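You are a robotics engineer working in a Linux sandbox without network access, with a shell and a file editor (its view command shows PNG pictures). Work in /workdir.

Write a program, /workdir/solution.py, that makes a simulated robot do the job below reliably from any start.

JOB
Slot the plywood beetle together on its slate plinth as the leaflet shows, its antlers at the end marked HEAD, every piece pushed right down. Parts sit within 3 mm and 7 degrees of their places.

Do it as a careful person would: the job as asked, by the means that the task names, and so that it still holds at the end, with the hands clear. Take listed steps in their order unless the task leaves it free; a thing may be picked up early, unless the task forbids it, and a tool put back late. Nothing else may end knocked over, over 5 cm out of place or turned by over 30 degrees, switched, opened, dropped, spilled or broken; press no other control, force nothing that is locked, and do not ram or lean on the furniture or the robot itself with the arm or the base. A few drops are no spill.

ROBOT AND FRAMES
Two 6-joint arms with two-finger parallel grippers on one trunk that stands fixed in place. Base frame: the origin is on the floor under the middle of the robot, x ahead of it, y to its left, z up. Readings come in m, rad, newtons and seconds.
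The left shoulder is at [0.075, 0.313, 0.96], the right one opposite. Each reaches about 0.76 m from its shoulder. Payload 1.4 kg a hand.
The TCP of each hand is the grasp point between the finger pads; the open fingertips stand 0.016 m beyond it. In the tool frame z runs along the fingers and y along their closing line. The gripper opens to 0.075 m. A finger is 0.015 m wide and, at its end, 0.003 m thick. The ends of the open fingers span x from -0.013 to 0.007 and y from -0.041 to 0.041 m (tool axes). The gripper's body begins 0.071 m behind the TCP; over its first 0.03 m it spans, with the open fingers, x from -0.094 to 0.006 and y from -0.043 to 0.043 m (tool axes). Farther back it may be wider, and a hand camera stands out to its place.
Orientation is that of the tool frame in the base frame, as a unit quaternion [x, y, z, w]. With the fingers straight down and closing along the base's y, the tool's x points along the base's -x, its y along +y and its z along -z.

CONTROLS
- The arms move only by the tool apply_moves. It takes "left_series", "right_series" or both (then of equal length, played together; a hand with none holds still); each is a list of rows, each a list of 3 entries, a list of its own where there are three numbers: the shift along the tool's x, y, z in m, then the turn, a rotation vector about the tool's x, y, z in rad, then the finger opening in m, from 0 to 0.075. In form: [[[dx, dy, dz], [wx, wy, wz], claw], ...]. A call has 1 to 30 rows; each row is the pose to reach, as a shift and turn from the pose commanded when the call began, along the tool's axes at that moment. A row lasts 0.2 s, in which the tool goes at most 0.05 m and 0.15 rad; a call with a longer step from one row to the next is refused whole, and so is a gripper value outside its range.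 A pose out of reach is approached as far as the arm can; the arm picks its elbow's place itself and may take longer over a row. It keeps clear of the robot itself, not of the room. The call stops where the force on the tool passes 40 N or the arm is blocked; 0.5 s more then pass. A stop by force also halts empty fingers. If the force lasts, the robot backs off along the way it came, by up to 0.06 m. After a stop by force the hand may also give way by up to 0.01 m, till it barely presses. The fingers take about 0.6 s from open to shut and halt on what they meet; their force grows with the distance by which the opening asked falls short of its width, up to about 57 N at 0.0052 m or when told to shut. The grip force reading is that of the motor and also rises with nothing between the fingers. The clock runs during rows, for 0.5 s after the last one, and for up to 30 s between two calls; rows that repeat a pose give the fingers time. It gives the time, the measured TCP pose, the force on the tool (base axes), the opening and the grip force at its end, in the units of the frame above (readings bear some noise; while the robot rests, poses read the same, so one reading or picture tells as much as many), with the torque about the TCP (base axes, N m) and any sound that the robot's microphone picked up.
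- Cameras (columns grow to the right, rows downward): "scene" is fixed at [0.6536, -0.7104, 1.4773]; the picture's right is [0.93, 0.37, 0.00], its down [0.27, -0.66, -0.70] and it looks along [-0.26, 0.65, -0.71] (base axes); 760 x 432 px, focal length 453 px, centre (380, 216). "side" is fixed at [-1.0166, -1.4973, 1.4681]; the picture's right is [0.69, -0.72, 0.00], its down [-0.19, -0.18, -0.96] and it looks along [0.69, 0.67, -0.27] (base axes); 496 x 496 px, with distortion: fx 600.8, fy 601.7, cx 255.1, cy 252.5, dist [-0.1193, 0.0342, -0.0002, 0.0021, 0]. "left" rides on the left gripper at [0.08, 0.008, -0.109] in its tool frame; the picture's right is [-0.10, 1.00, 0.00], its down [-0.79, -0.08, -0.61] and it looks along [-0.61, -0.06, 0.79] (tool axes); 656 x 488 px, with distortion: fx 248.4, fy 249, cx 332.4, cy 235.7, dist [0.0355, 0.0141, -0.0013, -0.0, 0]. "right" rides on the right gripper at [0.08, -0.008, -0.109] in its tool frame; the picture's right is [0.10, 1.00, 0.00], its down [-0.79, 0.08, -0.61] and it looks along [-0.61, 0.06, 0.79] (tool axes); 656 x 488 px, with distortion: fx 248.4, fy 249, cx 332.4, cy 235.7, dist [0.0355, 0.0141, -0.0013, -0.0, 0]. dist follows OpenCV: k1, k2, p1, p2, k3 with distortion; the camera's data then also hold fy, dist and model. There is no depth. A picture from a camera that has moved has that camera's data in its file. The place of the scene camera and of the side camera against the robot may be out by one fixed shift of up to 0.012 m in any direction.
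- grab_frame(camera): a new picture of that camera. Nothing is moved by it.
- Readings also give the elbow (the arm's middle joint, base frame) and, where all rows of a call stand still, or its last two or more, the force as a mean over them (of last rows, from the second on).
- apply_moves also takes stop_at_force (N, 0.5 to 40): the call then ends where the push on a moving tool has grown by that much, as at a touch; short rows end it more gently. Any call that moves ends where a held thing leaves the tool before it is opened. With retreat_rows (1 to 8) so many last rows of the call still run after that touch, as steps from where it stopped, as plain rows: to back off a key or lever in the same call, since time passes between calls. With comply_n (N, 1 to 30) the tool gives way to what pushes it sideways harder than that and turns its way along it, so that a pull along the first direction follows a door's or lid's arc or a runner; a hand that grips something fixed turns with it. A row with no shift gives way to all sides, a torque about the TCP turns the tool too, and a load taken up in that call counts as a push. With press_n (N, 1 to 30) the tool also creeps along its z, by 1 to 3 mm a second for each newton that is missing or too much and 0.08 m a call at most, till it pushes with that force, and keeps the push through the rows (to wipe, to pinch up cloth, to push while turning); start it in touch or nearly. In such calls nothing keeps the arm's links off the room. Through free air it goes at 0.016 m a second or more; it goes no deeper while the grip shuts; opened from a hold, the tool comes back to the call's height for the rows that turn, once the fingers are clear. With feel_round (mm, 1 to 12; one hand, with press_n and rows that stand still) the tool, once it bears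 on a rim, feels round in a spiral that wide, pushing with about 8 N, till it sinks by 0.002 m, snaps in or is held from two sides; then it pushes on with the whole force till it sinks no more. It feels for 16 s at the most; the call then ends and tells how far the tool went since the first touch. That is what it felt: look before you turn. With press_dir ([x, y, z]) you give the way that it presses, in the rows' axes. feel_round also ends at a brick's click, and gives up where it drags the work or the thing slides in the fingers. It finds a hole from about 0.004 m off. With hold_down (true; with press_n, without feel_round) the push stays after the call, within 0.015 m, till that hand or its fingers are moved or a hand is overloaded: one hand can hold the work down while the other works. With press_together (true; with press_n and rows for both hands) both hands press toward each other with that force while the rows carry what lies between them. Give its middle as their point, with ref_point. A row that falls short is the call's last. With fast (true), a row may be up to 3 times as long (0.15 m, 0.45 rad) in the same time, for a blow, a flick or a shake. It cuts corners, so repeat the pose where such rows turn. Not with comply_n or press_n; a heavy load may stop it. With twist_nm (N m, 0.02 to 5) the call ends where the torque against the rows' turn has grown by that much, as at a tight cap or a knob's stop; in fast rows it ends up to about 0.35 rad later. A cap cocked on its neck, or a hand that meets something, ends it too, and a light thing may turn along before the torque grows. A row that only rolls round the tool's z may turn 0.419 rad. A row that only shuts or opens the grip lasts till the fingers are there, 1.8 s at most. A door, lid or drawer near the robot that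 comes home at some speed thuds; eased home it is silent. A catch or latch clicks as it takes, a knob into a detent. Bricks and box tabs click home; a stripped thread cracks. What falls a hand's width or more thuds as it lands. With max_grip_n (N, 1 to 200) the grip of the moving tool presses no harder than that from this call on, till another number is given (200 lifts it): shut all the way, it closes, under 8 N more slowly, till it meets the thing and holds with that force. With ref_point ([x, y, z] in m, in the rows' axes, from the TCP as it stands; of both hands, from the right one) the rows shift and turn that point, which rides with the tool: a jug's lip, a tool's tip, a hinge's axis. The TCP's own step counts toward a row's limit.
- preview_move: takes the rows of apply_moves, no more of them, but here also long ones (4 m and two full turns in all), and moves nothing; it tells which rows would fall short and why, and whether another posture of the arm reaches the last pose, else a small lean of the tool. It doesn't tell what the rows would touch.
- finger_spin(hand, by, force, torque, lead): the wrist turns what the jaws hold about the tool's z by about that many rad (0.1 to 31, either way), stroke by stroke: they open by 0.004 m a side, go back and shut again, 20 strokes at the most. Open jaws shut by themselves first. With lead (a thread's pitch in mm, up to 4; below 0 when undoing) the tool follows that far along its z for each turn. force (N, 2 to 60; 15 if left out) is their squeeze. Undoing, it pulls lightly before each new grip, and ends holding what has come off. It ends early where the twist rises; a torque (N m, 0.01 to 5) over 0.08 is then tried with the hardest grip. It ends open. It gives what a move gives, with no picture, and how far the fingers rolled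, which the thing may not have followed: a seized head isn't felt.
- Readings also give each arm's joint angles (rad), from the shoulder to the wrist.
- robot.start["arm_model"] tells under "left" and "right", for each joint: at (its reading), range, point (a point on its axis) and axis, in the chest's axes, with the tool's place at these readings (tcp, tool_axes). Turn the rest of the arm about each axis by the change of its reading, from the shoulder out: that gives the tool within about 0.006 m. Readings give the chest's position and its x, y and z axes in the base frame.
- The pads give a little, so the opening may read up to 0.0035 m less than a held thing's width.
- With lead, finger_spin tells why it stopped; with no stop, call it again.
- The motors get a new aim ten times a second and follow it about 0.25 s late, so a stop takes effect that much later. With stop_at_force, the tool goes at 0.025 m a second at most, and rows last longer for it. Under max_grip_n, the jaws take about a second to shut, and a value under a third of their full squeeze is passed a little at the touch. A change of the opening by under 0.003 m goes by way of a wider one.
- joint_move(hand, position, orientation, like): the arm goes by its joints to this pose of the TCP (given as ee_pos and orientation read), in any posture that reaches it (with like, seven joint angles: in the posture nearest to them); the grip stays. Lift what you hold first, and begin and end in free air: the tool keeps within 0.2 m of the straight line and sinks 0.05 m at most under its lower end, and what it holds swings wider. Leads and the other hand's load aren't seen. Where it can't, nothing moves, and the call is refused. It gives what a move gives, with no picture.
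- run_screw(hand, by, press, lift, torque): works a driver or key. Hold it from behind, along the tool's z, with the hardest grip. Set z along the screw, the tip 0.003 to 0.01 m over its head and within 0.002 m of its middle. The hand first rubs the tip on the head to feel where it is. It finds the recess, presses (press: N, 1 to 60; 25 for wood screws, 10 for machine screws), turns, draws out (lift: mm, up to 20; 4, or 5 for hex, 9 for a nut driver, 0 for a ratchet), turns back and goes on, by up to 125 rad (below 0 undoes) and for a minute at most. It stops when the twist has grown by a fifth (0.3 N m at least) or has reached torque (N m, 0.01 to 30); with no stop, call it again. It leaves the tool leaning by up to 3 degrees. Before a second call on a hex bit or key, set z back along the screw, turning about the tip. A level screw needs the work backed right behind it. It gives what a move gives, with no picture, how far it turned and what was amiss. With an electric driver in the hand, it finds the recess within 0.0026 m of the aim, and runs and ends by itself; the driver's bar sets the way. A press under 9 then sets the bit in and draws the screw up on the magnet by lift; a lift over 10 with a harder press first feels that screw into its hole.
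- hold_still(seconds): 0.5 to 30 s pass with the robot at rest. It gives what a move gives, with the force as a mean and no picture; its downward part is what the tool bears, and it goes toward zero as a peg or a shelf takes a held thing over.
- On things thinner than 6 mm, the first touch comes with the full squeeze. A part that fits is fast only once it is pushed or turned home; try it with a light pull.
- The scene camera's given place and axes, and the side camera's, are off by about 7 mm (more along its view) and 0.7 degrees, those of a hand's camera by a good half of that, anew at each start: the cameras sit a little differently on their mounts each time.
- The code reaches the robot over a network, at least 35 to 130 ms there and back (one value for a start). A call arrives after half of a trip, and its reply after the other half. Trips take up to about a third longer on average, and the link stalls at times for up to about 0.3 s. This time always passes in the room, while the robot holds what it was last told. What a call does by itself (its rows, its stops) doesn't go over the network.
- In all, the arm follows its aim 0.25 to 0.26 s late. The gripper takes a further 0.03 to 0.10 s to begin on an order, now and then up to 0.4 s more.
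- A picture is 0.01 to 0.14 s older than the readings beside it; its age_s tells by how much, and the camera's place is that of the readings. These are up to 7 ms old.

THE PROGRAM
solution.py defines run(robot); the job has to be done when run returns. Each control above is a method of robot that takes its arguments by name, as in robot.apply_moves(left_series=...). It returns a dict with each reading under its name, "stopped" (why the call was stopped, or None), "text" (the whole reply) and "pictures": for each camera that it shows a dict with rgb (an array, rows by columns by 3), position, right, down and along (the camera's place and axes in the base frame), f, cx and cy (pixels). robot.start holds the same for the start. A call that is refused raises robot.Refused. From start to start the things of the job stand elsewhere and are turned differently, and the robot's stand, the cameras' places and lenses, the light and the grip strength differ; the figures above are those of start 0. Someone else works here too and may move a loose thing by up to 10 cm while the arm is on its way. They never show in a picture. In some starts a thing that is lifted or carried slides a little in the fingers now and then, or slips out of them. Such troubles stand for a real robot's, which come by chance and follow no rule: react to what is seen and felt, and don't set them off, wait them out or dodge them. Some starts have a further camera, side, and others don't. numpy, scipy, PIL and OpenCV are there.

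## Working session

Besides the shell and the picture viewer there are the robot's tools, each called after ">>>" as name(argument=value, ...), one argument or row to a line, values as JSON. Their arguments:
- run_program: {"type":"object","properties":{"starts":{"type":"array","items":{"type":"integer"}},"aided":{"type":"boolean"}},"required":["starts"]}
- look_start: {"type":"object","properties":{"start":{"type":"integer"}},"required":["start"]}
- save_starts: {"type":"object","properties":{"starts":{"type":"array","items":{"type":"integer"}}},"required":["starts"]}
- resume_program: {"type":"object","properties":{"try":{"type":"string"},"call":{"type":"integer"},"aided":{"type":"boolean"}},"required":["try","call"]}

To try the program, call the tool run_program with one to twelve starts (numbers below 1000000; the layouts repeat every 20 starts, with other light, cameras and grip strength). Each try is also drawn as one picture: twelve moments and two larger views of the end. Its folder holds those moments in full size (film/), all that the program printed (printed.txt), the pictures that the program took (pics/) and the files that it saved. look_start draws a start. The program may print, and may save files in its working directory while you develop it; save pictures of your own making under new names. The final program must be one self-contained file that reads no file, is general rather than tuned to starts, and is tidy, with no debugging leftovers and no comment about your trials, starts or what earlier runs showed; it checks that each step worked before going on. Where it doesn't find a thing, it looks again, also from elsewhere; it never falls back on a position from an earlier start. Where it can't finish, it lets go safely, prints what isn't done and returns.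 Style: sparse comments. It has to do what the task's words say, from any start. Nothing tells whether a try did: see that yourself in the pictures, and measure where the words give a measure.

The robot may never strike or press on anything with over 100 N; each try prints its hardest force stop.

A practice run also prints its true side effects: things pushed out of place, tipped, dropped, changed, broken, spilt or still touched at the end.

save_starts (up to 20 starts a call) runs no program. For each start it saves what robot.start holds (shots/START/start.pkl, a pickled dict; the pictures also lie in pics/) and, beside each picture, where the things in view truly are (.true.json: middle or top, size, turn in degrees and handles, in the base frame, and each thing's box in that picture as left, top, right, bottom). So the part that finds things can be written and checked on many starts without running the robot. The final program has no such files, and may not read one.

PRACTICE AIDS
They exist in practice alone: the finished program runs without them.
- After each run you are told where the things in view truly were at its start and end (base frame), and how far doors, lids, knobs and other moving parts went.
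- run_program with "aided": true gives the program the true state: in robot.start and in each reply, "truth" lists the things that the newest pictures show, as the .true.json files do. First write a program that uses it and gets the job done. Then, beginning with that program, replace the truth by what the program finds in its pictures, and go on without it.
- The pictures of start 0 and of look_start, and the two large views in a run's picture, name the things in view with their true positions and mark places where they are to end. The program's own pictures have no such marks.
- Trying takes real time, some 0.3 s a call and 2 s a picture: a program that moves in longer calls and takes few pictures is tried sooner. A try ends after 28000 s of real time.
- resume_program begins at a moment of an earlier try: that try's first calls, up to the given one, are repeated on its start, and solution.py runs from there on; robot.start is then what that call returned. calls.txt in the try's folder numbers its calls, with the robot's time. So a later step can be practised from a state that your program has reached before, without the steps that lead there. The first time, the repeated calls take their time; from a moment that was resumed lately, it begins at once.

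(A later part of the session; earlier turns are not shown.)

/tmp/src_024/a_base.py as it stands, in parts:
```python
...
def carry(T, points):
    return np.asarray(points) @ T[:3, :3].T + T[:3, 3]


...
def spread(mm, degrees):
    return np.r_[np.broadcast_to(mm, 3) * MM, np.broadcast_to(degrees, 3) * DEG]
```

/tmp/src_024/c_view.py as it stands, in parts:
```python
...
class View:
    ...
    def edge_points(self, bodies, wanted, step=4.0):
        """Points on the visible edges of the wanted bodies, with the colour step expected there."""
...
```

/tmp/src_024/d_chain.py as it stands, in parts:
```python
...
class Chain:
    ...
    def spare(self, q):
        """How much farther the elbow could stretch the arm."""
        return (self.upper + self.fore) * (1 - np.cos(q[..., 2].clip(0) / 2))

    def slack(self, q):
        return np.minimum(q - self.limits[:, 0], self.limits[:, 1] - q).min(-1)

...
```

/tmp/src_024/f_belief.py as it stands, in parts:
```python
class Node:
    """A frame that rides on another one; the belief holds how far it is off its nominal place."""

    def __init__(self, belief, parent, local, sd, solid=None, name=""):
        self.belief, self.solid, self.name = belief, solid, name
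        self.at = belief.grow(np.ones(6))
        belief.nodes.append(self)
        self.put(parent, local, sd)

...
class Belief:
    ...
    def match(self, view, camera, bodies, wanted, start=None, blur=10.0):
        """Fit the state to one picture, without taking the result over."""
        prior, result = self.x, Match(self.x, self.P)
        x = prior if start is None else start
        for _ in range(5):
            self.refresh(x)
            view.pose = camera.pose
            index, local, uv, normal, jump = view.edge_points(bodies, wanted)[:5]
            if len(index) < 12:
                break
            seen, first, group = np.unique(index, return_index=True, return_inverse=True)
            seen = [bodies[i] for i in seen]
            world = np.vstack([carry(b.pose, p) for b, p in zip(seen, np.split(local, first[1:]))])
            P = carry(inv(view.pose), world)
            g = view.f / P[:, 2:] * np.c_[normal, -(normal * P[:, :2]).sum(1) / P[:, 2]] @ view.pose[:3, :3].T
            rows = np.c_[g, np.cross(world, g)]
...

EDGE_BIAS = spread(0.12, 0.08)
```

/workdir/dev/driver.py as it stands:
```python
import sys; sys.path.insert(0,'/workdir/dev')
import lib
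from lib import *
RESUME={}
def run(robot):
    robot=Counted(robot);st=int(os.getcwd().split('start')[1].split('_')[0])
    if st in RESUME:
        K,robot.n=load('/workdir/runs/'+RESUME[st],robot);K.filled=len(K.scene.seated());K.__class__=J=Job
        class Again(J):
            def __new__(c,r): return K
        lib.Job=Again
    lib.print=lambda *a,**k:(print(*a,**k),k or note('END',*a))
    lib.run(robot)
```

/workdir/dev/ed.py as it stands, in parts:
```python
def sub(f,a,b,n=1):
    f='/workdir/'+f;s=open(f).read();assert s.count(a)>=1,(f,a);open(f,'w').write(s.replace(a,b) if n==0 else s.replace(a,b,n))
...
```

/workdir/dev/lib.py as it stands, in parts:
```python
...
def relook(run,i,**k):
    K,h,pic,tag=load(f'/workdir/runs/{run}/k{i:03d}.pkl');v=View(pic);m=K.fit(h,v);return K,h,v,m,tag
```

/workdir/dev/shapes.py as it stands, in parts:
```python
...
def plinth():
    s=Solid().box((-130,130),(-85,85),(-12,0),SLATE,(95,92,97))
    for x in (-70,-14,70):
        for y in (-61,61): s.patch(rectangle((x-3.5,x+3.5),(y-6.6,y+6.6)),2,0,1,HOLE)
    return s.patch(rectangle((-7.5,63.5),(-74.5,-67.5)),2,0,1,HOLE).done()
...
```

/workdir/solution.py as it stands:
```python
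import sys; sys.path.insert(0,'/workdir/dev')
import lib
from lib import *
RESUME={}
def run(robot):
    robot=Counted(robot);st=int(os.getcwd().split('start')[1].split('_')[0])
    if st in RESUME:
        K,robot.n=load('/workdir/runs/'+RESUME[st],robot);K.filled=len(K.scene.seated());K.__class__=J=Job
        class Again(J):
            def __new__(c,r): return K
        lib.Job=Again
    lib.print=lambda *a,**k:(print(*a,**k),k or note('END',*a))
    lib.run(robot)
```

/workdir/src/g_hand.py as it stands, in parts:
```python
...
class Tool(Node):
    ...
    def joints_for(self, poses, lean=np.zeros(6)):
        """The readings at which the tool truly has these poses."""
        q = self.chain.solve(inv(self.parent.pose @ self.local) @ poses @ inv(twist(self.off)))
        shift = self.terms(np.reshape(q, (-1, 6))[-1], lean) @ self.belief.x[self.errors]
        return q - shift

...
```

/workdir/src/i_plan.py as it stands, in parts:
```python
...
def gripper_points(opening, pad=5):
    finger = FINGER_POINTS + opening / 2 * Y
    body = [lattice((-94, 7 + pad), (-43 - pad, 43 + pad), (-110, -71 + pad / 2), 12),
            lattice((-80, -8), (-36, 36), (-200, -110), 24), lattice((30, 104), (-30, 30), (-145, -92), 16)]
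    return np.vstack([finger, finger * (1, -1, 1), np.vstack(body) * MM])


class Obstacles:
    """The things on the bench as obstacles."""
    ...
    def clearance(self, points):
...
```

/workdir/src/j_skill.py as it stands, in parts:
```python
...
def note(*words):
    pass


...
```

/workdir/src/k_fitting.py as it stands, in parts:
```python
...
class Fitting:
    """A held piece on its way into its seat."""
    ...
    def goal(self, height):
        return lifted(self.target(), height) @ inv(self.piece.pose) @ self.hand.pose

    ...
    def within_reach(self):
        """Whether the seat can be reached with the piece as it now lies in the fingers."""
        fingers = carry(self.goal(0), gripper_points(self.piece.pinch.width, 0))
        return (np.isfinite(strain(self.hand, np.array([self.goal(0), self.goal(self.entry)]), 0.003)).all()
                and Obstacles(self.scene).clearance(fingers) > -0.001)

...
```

```bash
cd /workdir; for s in 222 230 221; do echo == $s; dev/lg 027_start$s 150 | awk '/===== name/{p=1} p' | grep -v 'grasp miss' | cut -c1-400; done; dev/lg 027_start225 150 | awk '/===== spine/{p=1} /===== large/{p=0} p' | head -24
```

```text
== 222
1517 ===== name plate right True cost 5.6 lean 0 tilt 24 [-24.2   0.   39.6] 
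1529 LOOK 82 r grasp 0.59/1121
1535 in [-0.4  1.8 -1.2] [ 0.2 -0.1  1.6]
1538 width 0.0052
1565 watch 4.6 [-0.8 -1.6  1.9  0.8  0.5 -0.8]
1576 LOOK 83 l observe 0.60/1872 held 0.58/65 [ 0.2 -0.  -0.5 -0.5  2.7  1.4] true [36.  -0.1 43.6]
1580 LOOK 84 r observe 0.57/893 held 0.55/47 [-0.1  0.  -0.6  0.4 -2.3  1.9] leg arch 0.34/106 large rib 0.19/41 true [35.7 -0.  44.1]
1587 peck [ 0.2 -0.2  3.1 -6.1  0.4  0.2] [ 1.2 -0.8  2. ] [0. 0. 0. 0. 0. 0.]
1591 pressed [-2.3 -0.1 -1.1 -4.7  9.5 -2.1] [ 1.9  0.4 11.2]
1598 LOOK 85 l settled 0.58/1591 held 0.51/39 [-0.4  0.  -0.4  0.5 -0.2  1.9] true [ 59.3  30.9 -16.3]
1598 seen [-0.3  0.   0.3 -4.8  1.8  0.4]
1606 LOOK 86 l stays 0.60/1785
1606 seated? name plate [-0.  -0.1  0.7 32.6  0.7 -0. ] 0.64 52
1606 ##### 16 call 461 cpu 93
1612 watch 5.0 [-0.9 -1.1  1.2  1.   0.1 -0.4]
1619 refit leg arch 10.5 0.36 [ 0.2  0.1 -1.7 -9.5 19.8 -9.6]
1619 LOOK 87 l inspect 0.60/2055
1627 watch 4.5 [ 0.8 -1.2  1.5  0.9 -0.2  0.8]
1637 refit middle rib 0.6 0.34 [-0.   0.1  0.1  3.1  3.8  0.8]
1639 refit middle rib 0.9 0.37 [-0.  -0.  -0.2 -1.9  0.9 -0.2]
1640 refit large rib 1.2 0.33 [ 0.1 -0.1  0.2  1.  -7.6 -8.1]
1642 refit large rib 2.5 0.37 [-0.  -0.1 -0.6 -2.7 12.8  1.6]
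1642 LOOK 88 r inspect 0.60/2441 middle rib 0.33/41
1642 inspect [('leg arch', np.float64(-0.5)), ('leg arch', np.float64(-0.3)), ('leg arch', np.float64(-0.1)), ('spine', np.float64(-0.7)), ('name plat
1642 END The beetle is built, with every piece right down.
== 230
1430 ===== name plate right True cost 3.2 lean 0 tilt -30 [17.3  0.  42. ] 
1440 LOOK 79 r grasp 0.57/1653
1447 in [-0.4  0.3 -0.6] [ 0.  -0.6  2.3]
1450 width 0.005
1465 watch 14.7 [-0.4 -1.2  1.1  1.5 -0.3  1.2]
1477 LOOK 80 l observe 0.57/923 held 0.00/0 [0. 0. 0. 0. 0. 0.] true [-20.4  41.6  44.1]
1480 LOOK 81 r observe 0.54/1337 held 0.49/68 [-1.   0.1 -0.8  0.3  3.7  1.8] true [-21.4  41.3  44.9]
1488 peck [-0.9 -0.5  8.7 -1.4  1.3  0.7] [ 1.4 -1.4  5.3] [-0.7 -0.  -0.4  0.   0.  -0. ]
1490 nudge [-1.5 -0.7  8.4 -0.8  3.1  0.6] [0.7 0.2 6.3]
1494 LOOK 82 r enter 0.53/1151 held 0.41/70 [-0.7  0.2 -0.4  0.9  5.4  1.8] true [-22.4  39.9  64.6]
1494 seen [-1.4 -0.9  9.8 -0.8  5.9  1.5]
1501 wiggled [-0.7 -0.4  8.7  3.6  4.2 -6.4] [-6.6 -3.8  6.1]
1508 wiggled [ 0.1  0.7 -0.2  5.1 -0.4 -2.9] [5.9 6.5 4.3]
1515 pressed [ 2.9 -1.1 -3.7  5.9 -7.5 -0.1] [-2.9 -2.5 11.4]
1521 LOOK 83 l settled 0.56/860 held 0.00/0 [-0.7  0.2 -0.4  0.9  5.4  1.8] true [-60.5  49.3 -15.8]
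1521 seen [-0.9  0.5 -0.2  5.3  6.8 -5.7]
1529 LOOK 84 l stays 0.57/917
1529 seated? name plate [0. 0. 0. 0. 0. 0.] 0.00 0
1532 LOOK 85 r stays 0.55/1273 plinth 0.32/95
1532 seated? name plate [-0.   0.1  0.2  7.5  1.1  3.4] 0.49 84
1532 ##### 16 call 452 cpu 79
1539 watch 4.8 [-0.4 -1.6  1.9  0.8 -0.5  0.9]
1546 refit middle rib 0.7 0.34 [-0.   0.1 -0.  -2.4  4.5 -0.6]
1546 LOOK 86 l inspect 0.59/1325 middle rib 0.28/43
1552 watch 6.7 [ 0.4 -0.8  0.7  1.1  0.5 -1.5]
1562 refit middle rib 2.9 0.30 [ 0.  -0.1  0.1 -2.6 -3.5 -0. ]
1563 refit middle rib 3.9 0.44 [ 0.   0.1  0.6  0.  -0.6 -5.4]
1565 refit large rib 2.4 0.39 [ 0.1  0.2 -1.1  2.2 -4.4 -2.6]
1566 refit large rib 3.8 0.37 [-0.  -0.5  1.   7.9 -9.1 14.7]
1566 LOOK 87 r inspect 0.54/1307
1566 inspect [('leg arch', np.float64(-0.1)), ('leg arch', np.float64(-0.1)), ('leg arch', np.float64(0.0)), ('spine', np.float64(-0.2)), ('name plate
1566 END The beetle is built, with every piece right down.
== 221
1839 ===== name plate right False cost 16.5 lean 0 tilt 0 [-2.  0. 30.] 
1851 LOOK 99 r grasp 0.56/1112
1857 in [-1.4  0.4 -0.5] [ 0.  -0.2  1.8]
1861 width 0.0051
1881 watch 15.1 [-0.8 -1.7  2.2  0.  -0.5 -0.3]
1890 LOOK 100 l observe 0.57/820 held 0.61/35 [-0.3  0.  -0.4 -0.3 -5.9 -0.4] true [106.8  34.1  17.3]
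1893 LOOK 101 r observe 0.60/956 held 0.66/80 [-0.8  0.  -0.6 -2.  -1.2 -0.3] true [106.8  34.5  17.4]
1899 set down [ 0.4  0.6 -0.3  4.9  0.4 -0.3] [ 0.7 -0.8  3.1]
1906 LOOK 102 l set_down 0.57/853
1907 ===== name plate left True cost 6.6 lean 0 tilt -36 [21.   0.  39.1] 
1922 LOOK 103 l grasp 0.59/1516
1926 in [-1.1  1.3  0.6] [-0.3  0.3  1.7]
1929 width 0.0049
1941 watch 17.4 [ 0.2 -0.6  0.4  1.4  0.3 -0.7]
1950 LOOK 104 r observe 0.55/1141 held 0.51/29 [ 2.   0.  -1.7 -0.5 11.3 -0.7] true [-35.1 -21.7  47.8]
1953 LOOK 105 l observe 0.51/853 held 0.51/52 [-0.5 -0.1 -0.9 -0.4 18.6 -0.4] leg arch 0.33/105 true [-35.1 -19.8  47. ]
1959 peck [ 2.8  0.   8.6 12.2 14.8  2.5] [ 4.7 -0.9  3.5] [-0.   0.3  0.   0.   0.   0. ]
1961 nudge [ 0.1  1.2  8.2 10.6 17.3 -2.5] [ 7.2 -1.4  6.5]
1966 refit name plate 2.1 0.41 [ 0.9 -0.   0.5  0.  -0.6  0.2]
1966 LOOK 106 l enter 0.51/812 held 0.39/56 [-0.2 -0.2 -0.7 -1.  18.  -1.4] leg arch 0.34/116 true [-71.3  18.7  -3.4]
1966 seen [ 0.7  2.1  9.4 11.  20.2 -0.9]
1975 wiggled [ 1.   0.5  9.5  1.1 23.2 -4. ] [ 9.5 -2.1  4.8]
1980 wiggled [ 0.8  1.2  0.1  0.4 16.4 -4.1] [ 2.9 -0.1  2.6]
1985 pressed [ 1.1  3.2 -4.3 -2.3 11.9 -8.2] [ 5.6 -2.2 12.4]
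1989 LOOK 107 r settled 0.54/1095 held 0.49/22 [-0.8 -0.2 -1.4 -1.  17.2 -1. ] true [-71.7  18.4   5.2]
1989 seen [ 0.3  0.1  0.5 -3.5 17.7 -2.3]
1996 LOOK 108 r stays 0.56/1108
1996 seated? name plate [  0.    0.1  -0.4 -36.9   0.3   0.8] 0.49 27
1996 ##### 16 call 585 cpu 115
2001 watch 5.0 [-0.9 -1.1  1.3  0.8  0.4 -1. ]
2013 refit middle rib -1.7 0.32 [-0.1 -0.1  0.5 -3.  -7.7 -0.8]
2014 refit large rib -1.8 0.38 [ 0.1  0.1 -0.2  2.2  0.8 -0.2]
2014 LOOK 109 l inspect 0.60/2309
2023 watch 4.4 [ 0.9 -1.2  1.6  0.7 -0.7  0.3]
2033 refit large rib -2.9 0.35 [  0.    0.3   1.7   1.1 -27.5   7.5]
2033 LOOK 110 r inspect 0.58/1846
2033 inspect [('leg arch', np.float64(-0.0)), ('leg arch', np.float64(-0.0)), ('leg arch', np.float64(-0.1)), ('spine', np.float64(-0.4)), ('name plat
2033 END The beetle is built, with every piece right down.
 470 ===== spine right True cost 3.0 lean 6 tilt -18 [-6.   0.  39.8] 
 480 LOOK 21 r grasp 0.52/1399
 482 grasp miss [-1.6 -0.6 -1.8] [0.1 0.1 0.  0.  0.  0.1]
 484 in [-0.9  0.4 -0.3] [0.5 0.8 1.8]
 487 width 0.0055
 508 watch 3.9 [-0.8 -1.6  1.9  0.5 -0.2 -0.1]
 520 LOOK 22 l observe 0.61/1257 held 0.54/209 [-0.8 -0.   1.7  1.3  1.   2.7] true [  9.7 -14.1  -3.9]
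 523 LOOK 23 r observe 0.57/1162 held 0.64/262 [0.2 0.1 0.8 4.6 0.8 7.2] true [  9.4 -13.4  -3.5]
 523 !! out of reach
 559 watch 6.6 [-1.1 -1.1  1.5  0.4  0.2 -1.6]
 572 LOOK 24 l observe 0.60/1053 held 0.61/237 [-0.1  0.1  0.8  4.7 -0.2  7.1] true [ -2.  -11.5  -3. ]
 575 LOOK 25 r observe 0.55/1848 held 0.55/225 [ 0.3  0.1  0.8  4.4 -0.5  7.1] true [ -1.9 -11.8  -2.9]
 580 grasp miss [-2.  -0.4 -1.1] [0. 0. 0. 0. 0. 0.]
 583 set down [1.9 1.8 0.1 6.6 3.8 5.1] [-1.2 -1.7  3.9]
 592 LOOK 26 l set_down 0.61/1160
 592 ===== spine right True cost 0.6 lean 0 tilt -18 [-6.   0.  39.8] 
 597 LOOK 27 r grasp 0.58/1606
 600 grasp miss [-0.7  0.3 -1.4] [0. 0. 0. 0. 0. 0.]
 601 in [-0.2  0.3  0.8] [ 0.3 -0.5  1.9]
 604 width 0.0053
 632 watch 3.7 [-0.8 -1.6  1.9  0.5 -0.2 -0.1]
 643 LOOK 28 l observe 0.61/1226 held 0.52/205 [ 0.7 -0.   0.9  1.4 -1.   0.7] true [  8.2 -13.3  -3.1]
 647 LOOK 29 r observe 0.57/1152 held 0.64/280 [1.5 0.1 0.1 5.  0.1 4.3] true [  8.2 -12.9  -2.7]
 654 peck [ 1.4 -1.3 10.  -0.5 -7.9 -1.4] [-4.5 -2.7  1.3] [0. 0. 0. 0. 0. 0.]
```

```bash
cd /workdir; dev/py <<'EOF'
K,h,v,m,tag=relook('027_start225',23)
seat=SEATS[3][1]
for fl in (0,):
    F=Fitting(K,h,seat)
    G=np.array([F.goal(0),F.goal(F.entry)]);q=h.tool.joints_for(G)
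    print(h.chain.spare(q),h.chain.slack(q),q,Obstacles(K.scene).clearance(carry(G[0],gripper_points(.006,0)))/MM)
    print(inv(h.piece.pose)@h.pose)
    P=carry(G[0],gripper_points(.006,0));room=Obstacles(K.scene);c=np.array([room.clearance(p[None]) for p in P]);print(gripper_points(.006,0)[np.argsort(c)[:5]]/MM,np.sort(c)[:5]/MM)
EOF
```

```text
[0.03 0.03] [0.65 0.58] [[ 0.55 -0.55  0.74  1.13  0.19 -0.59]
 [ 0.55 -0.57  0.69  1.2   0.19 -0.59]] -1.0
[[ 0.95 -0.01 -0.31 -0.01]
 [-0.01 -1.   -0.    0.  ]
 [-0.31  0.   -0.95  0.03]
 [ 0.    0.    0.    1.  ]]
[[-3.   6.1 16. ]
 [-3.  -6.1 16. ]
 [-3.  -3.  16. ]
 [-3.   3.  16. ]
 [ 2.   6.1 16. ]] [-1.   -1.    0.7   1.4   1.79]
```

```bash
cd /workdir; cat src/b_solid.py src/c_view.py
```

```text
class Solid:
    """Flat faces with a colour each, and the edges between them."""

    def __init__(self):
        self.faces, self.normal, self.colour, self.edges = [], [], [], []

    def face(self, corners, normal, colour):
        self.faces.append(np.asarray(corners, float))
        self.normal.append(normal)
        self.colour.append(colour)
        return len(self.faces) - 1

    def prism(self, outline, axis, lo, hi, colour, rim=None):
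        outline = np.asarray(outline, float)
        nxt = np.roll(outline, -1, 0)
        sense = np.sign((outline[:, 0] * nxt[:, 1] - outline[:, 1] * nxt[:, 0]).sum())
        a, b = (np.insert(outline, axis, h, 1) * MM for h in (lo, hi))
        first = self.face(a, -np.eye(3)[axis], colour)
        self.face(b, np.eye(3)[axis], colour)
        n = len(outline)
        for i in range(n):
            j = (i + 1) % n
            d = sense * (outline[j] - outline[i])
            normal = np.insert([d[1], -d[0]], axis, 0) / np.hypot(*d)
            side = self.face([a[i], a[j], b[j], b[i]], normal, rim or colour)
            self.edges += [(a[i], a[j], side, first), (b[i], b[j], side, first + 1),
                           (a[j], b[j], side, first + 2 + j)]
        return self

    def box(self, xs, ys, zs, colour, side=None):
        return self.prism(rectangle(xs, ys), 2, *zs, colour, side)

    def loft(self, rings, colour):
        rings = np.asarray(rings, float) * MM
        middle, n, first = rings.mean((0, 1)), rings.shape[1], len(self.faces)
        quads = [[a[i], a[(i + 1) % n], b[(i + 1) % n], b[i]] for a, b in zip(rings, rings[1:]) for i in range(n)]
        for quad in quads + [rings[0], rings[-1]]:
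            normal = np.cross(quad[2] - quad[0], quad[3] - quad[1])
            self.face(quad, normal * np.sign(normal @ (np.mean(quad, 0) - middle)) / np.linalg.norm(normal), colour)
        for k, quad in enumerate(quads):
            self.edges.append((quad[1], quad[2], first + k, first + k - k % n + (k + 1) % n))
            if k < n:
                self.edges.append((quad[0], quad[1], first + k, first + len(quads)))
        return self

    def patch(self, outline, axis, at, sign, colour):
        corners = np.insert(np.asarray(outline, float), axis, at + 0.02 * sign, 1) * MM
        k = self.face(corners, sign * np.eye(3)[axis], colour)
        self.edges += [(a, b, k, k) for a, b in zip(corners, np.roll(corners, -1, 0))]
        return self

    def done(self):
        self.normal = np.array(self.normal, float)
        self.colour = np.array(self.colour, float)
        self.anchor = np.array([f[0] for f in self.faces])
        self.corners = np.vstack(self.faces)
        self.first = np.cumsum([0] + [len(f) for f in self.faces])
        self.a, self.b, self.f0, self.f1 = (np.array(c) for c in zip(*self.edges))
        return self


def rectangle(xs, ys):
    return [(xs[0], ys[0]), (xs[1], ys[0]), (xs[1], ys[1]), (xs[0], ys[1])]
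NEAR = 0.015
GAMMA = 2.2


class View:
    """A picture with its camera; all geometry is done in an ideal pinhole image."""

    def __init__(self, picture):
        self.picture = picture
        self.light = cv2.GaussianBlur((picture["rgb"].astype(np.float32) / 255) ** GAMMA, (0, 0), 0.5)
        self.h, self.w = self.light.shape[:2]
        self.dist = np.array(picture.get("dist", np.zeros(5)), float)
        self.f = picture["f"] * (1 + 2.5 * max(self.dist[0], 0))
        self.c = np.array([picture["cx"], picture["cy"]])
        axes = np.array([picture[k] for k in ("right", "down", "along")]).T
        self.told = frame(Rotation.from_matrix(axes).as_matrix(), picture["position"])
        self.pose = self.told

    def project(self, points):
        return self.f * points[..., :2] / points[..., 2:] + self.c

    def pixel(self, uv):
        x, y = np.moveaxis((uv - self.c) / self.f, -1, 0)
        k1, k2, p1, p2, k3 = self.dist
        r = x * x + y * y
        s = 1 + r * (k1 + r * (k2 + r * k3))
        u = self.picture["f"] * (x * s + 2 * p1 * x * y + p2 * (r + 2 * x * x))
        v = self.picture.get("fy", self.picture["f"]) * (y * s + p1 * (r + 2 * y * y) + 2 * p2 * x * y)
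        return np.stack([u, v], -1) + self.c

    def inside(self, uv, margin=2):
        px = self.pixel(uv)
        near = (np.abs(uv - self.c) < (self.w * 0.7, self.h * 0.7)).all(-1)
        return near & (px > margin).all(-1) & (px < (self.w - 1 - margin, self.h - 1 - margin)).all(-1)

    def sample(self, uv):
        px = self.pixel(uv).astype(np.float32)
        return cv2.remap(self.light, px, None, cv2.INTER_CUBIC, borderMode=cv2.BORDER_REPLICATE).clip(0)

    def render(self, bodies):
        """Face number and inverse depth of every pixel, and the colour of every face."""
        ids = np.zeros((self.h, self.w), np.int32)
        near = np.zeros((self.h, self.w), np.float32)
        xs = ((np.arange(self.w) - self.c[0]) / self.f).astype(np.float32)
        ys = ((np.arange(self.h) - self.c[1]) / self.f).astype(np.float32)
        colours, starts = [np.full((1, 3), np.nan)], [1]
        to_camera = inv(self.pose)
        for body in bodies:
            s, T = body.solid, to_camera @ body.pose
            normal = s.normal @ T[:3, :3].T
            offset = (normal * carry(T, s.anchor)).sum(1)
            corners = carry(T, s.corners)
            for k in np.flatnonzero(offset < -1e-6):
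                poly = clip_near(corners[s.first[k]:s.first[k + 1]])
                if poly is None:
                    continue
                uv = self.project(poly)
                u0, v0 = np.maximum(uv.min(0), 0).astype(int)
                u1, v1 = np.minimum(uv.max(0) + 2, (self.w, self.h)).astype(int)
                if u1 <= u0 or v1 <= v0:
                    continue
                mask = np.zeros((v1 - v0, u1 - u0), np.uint8)
                cv2.fillPoly(mask, [np.round((uv - (u0, v0)) * 16).astype(np.int32)], 1, shift=4)
                n = (normal[k] / offset[k]).astype(np.float32)
                w = n[0] * xs[u0:u1] + (n[1] * ys[v0:v1, None] + n[2])
                w = np.clip(w, 1 / poly[:, 2].max(), 1 / poly[:, 2].min())
                hit = (mask > 0) & (w > near[v0:v1, u0:u1])
                near[v0:v1, u0:u1][hit] = w[hit]
                ids[v0:v1, u0:u1][hit] = starts[-1] + k
            colours.append(s.colour * (0.78 + 0.22 * s.normal @ body.pose[2, :3])[:, None])
            starts.append(starts[-1] + len(s.faces))
        return ids, near, np.vstack(colours), starts

    def edge_points(self, bodies, wanted, step=4.0):
        """Points on the visible edges of the wanted bodies, with the colour step expected there."""
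        ids, near, colours, starts = self.render(bodies)
        tone = np.log(colours + 12)
        rows = []
        for index, body in enumerate(bodies):
            if body not in wanted:
                continue
            s, T = body.solid, inv(self.pose) @ body.pose
            front = ((s.normal @ T[:3, :3].T) * carry(T, s.anchor)).sum(1) < 0
            a, b = carry(T, s.a), carry(T, s.b)
            size = np.linalg.norm(b - a, axis=1) * self.f / np.maximum((a[:, 2] + b[:, 2]) / 2, 0.06)
            count = np.where((front[s.f0] | front[s.f1]) & (size > 2.5), np.clip(size // step, 1, 120), 0).astype(int)
            e = np.repeat(np.arange(len(count)), count)
            t = (np.arange(len(e)) - np.repeat(np.cumsum(count) - count, count) + 0.75) / (count[e] + 0.5)
            P = a[e] + t[:, None] * (b - a)[e]
            keep = P[:, 2] > 2 * NEAR
            e, t, P = e[keep], t[keep], P[keep]
            uv = self.project(P)
            d = (b - a)[e]
            along = d[:, :2] - P[:, :2] * d[:, 2:] / P[:, 2:]
            length = np.linalg.norm(along, axis=1) + 1e-12
            normal = along[:, ::-1] * (1, -1) / length[:, None]
            keep = self.inside(uv, 4) & (uv > 3).all(1) & (uv < (self.w - 4, self.h - 4)).all(1)
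            keep &= length * self.f / P[:, 2] > 2.5
            e, t, P, uv, normal = e[keep], t[keep], P[keep], uv[keep], normal[keep]
            side, own, clear = [], False, True
            for sign in (-1.6, 1.6):
                u, v = np.round(uv + sign * normal).astype(int).T
                k = ids[v, u]
                mine = (k == starts[index] + s.f0[e]) | (k == starts[index] + s.f1[e])
                same = (k >= starts[index]) & (k < starts[index + 1])
                slack = np.where(same, 0.008, 0.003)
                own, clear = own | mine, clear & (mine | (near[v, u] * (P[:, 2] - slack) < 1))
                side.append(k)
            jump = tone[side[1]] - tone[side[0]]
            keep = own & clear & (side[0] != side[1]) & ~(np.linalg.norm(jump, axis=1) < 0.16)
            local = s.a[e] + t[:, None] * (s.b - s.a)[e]
            rows.append([c[keep] for c in (np.full(len(e), index), local, uv, normal, jump, e, t)])
        return [np.concatenate(c) for c in zip(*rows)]

    def candidates(self, uv, normal, jump, reach, scale=1.0):
        """Up to five picture edges along each normal: their offsets and how well they match."""
        n = int(reach / scale) + 5
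        s = np.arange(-n, n + 1) * scale
        line = uv[:, None] + s[:, None] * normal[:, None]
        across = normal[:, None, ::-1] * (1.2, -1.2)
        profile = sum(self.sample(line + k * across) for k in (-1, 0, 1)) / 3
        tone = np.log(255 * profile ** (1 / GAMMA) + 12)
        slope = tone[:, 2:] - tone[:, :-2]
        slope -= 0.4 * slope.mean(2, keepdims=True)
        known = np.isfinite(jump[:, 0])
        want = np.nan_to_num(jump - 0.4 * jump.mean(1, keepdims=True))
        strength = np.linalg.norm(want, axis=1)
        size = np.linalg.norm(slope, axis=2) + 1e-6
        agree = np.einsum("nsc,nc->ns", slope, want) / size / (strength[:, None] + 1e-6)
        agree = np.where(known[:, None], agree.clip(0) ** 2, 0.4)
        score = size * agree * self.inside(line[:, 1:-1])
        peak = np.zeros_like(score)
        peak[:, 3:-3] = score[:, 3:-3] * (score[:, 3:-3] >= score[:, 2:-4]) * (score[:, 3:-3] > score[:, 4:-2])
        k = np.argsort(-peak, 1)[:, :5]
        row = np.arange(len(k))[:, None]
        value = peak[row, k]
        k = k.clip(3, score.shape[1] - 4)
        rise = profile[:, 2:] - profile[:, :-2]
        g = np.stack([(rise[row, k + j] * rise[row, k]).sum(-1) for j in range(-3, 4)], -1)
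        top = 1 + g[..., 1:6].argmax(-1)[..., None]
        lo, mid, hi = (np.take_along_axis(g, top + j, -1)[..., 0] for j in (-1, 0, 1))
        fine = (0.5 * (hi - lo) / np.maximum(2 * mid - lo - hi, 1e-6)).clip(-1, 1)
        offset = (k + top[..., 0] - 3 + fine + 1 - n) * scale
        level = 0.10 + 0.15 * np.where(known, strength, 0.4)[:, None]
        return offset, value ** 2 / (value ** 2 + level ** 2)


def clip_near(poly):
    ahead = poly[:, 2] > NEAR
    if ahead.all() or not ahead.any():
        return poly if ahead.all() else None
    out = []
    for a, b in zip(poly, np.roll(poly, -1, 0)):
        if a[2] > NEAR:
            out.append(a)
        if (a[2] > NEAR) != (b[2] > NEAR):
            out.append(a + (b - a) * (NEAR - a[2]) / (b[2] - a[2]))
    return np.array(out)
```

```bash
cd /workdir; python - <<'EOF'
import sys; sys.path.insert(0,'/workdir/dev')
from ed import *
sub('src/k_fitting.py',"clearance(fingers) > -0.001","clearance(fingers) > -0.002")
sub('src/c_view.py',"normal, jump, e, t)])","normal, jump)])")
sub('src/f_belief.py',"view.edge_points(bodies, wanted)[:5]","view.edge_points(bodies, wanted)")
sub('src/f_belief.py',"\n\nEDGE_BIAS = spread(0.12, 0.08)\n","")
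sub('src/f_belief.py',"class Node:","EDGE_BIAS = spread(0.12, 0.08)\n\n\nclass Node:")
EOF
cat > dev/build.py <<'EOF'
import ast,glob,re,sys
HEAD='''"""Slots the plywood beetle together on its plinth.

The hand cameras match a model of the kit against the edges in their pictures. That gives the
poses of the plinth, the racks and the pieces, and also how far the arms are off their readings.
One hand carries a piece and feels it into its slot while the other one watches.
"""
'''
TITLES={'b':'Solids','c':'Pictures','d':'Arm kinematics','e':'The kit','f':'Estimation','g':'Hands','h':'The scene','i':'Planning','j':'Skills','k':'Fitting a piece','m':'The job'}
parts=[]
for f in sorted(glob.glob('/workdir/src/[a-z]_*.py')):
    s=open(f).read();L=s.split('\n');drop=set()
    for n in ast.walk(ast.parse(s)):
        if isinstance(n,ast.Expr) and isinstance(n.value,ast.Call) and getattr(n.value.func,'id','')=='note': drop|=set(range(n.lineno-1,n.end_lineno))
        if isinstance(n,ast.FunctionDef) and n.name in('note','said'): drop|=set(range(n.lineno-1,n.end_lineno+1+(n.name=='note')))
    s='\n'.join(l for i,l in enumerate(L) if i not in drop).strip('\n')
    k=f.split('/')[-1][0]
    parts.append(('# ---- %s ----\n\n'%TITLES[k] if k in TITLES else '')+s)
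out=HEAD+'\n\n\n'.join(parts)+'\n'
compile(out,'solution.py','exec');assert 'note(' not in out and 'said' not in out
open(sys.argv[1] if len(sys.argv)>1 else '/workdir/solution.py','w').write(out);print(len(out.split('\n')),'lines; longest',max(map(len,out.split('\n'))))
EOF
python dev/build.py; python -m pyflakes solution.py 2>&1 | head; awk 'length>125{print FILENAME": "FNR": "length}' solution.py
```

```text
2050 lines; longest 139
python3.13: No module named pyflakes
solution.py: 856: 130
solution.py: 949: 133
solution.py: 1155: 129
solution.py: 1192: 127
solution.py: 1399: 132
solution.py: 1438: 127
solution.py: 1515: 139
solution.py: 1628: 130
```

```bash
cd /workdir; cp solution.py /tmp/final_v1.py; cp dev/driver.py solution.py
```

```text
(no output)
```

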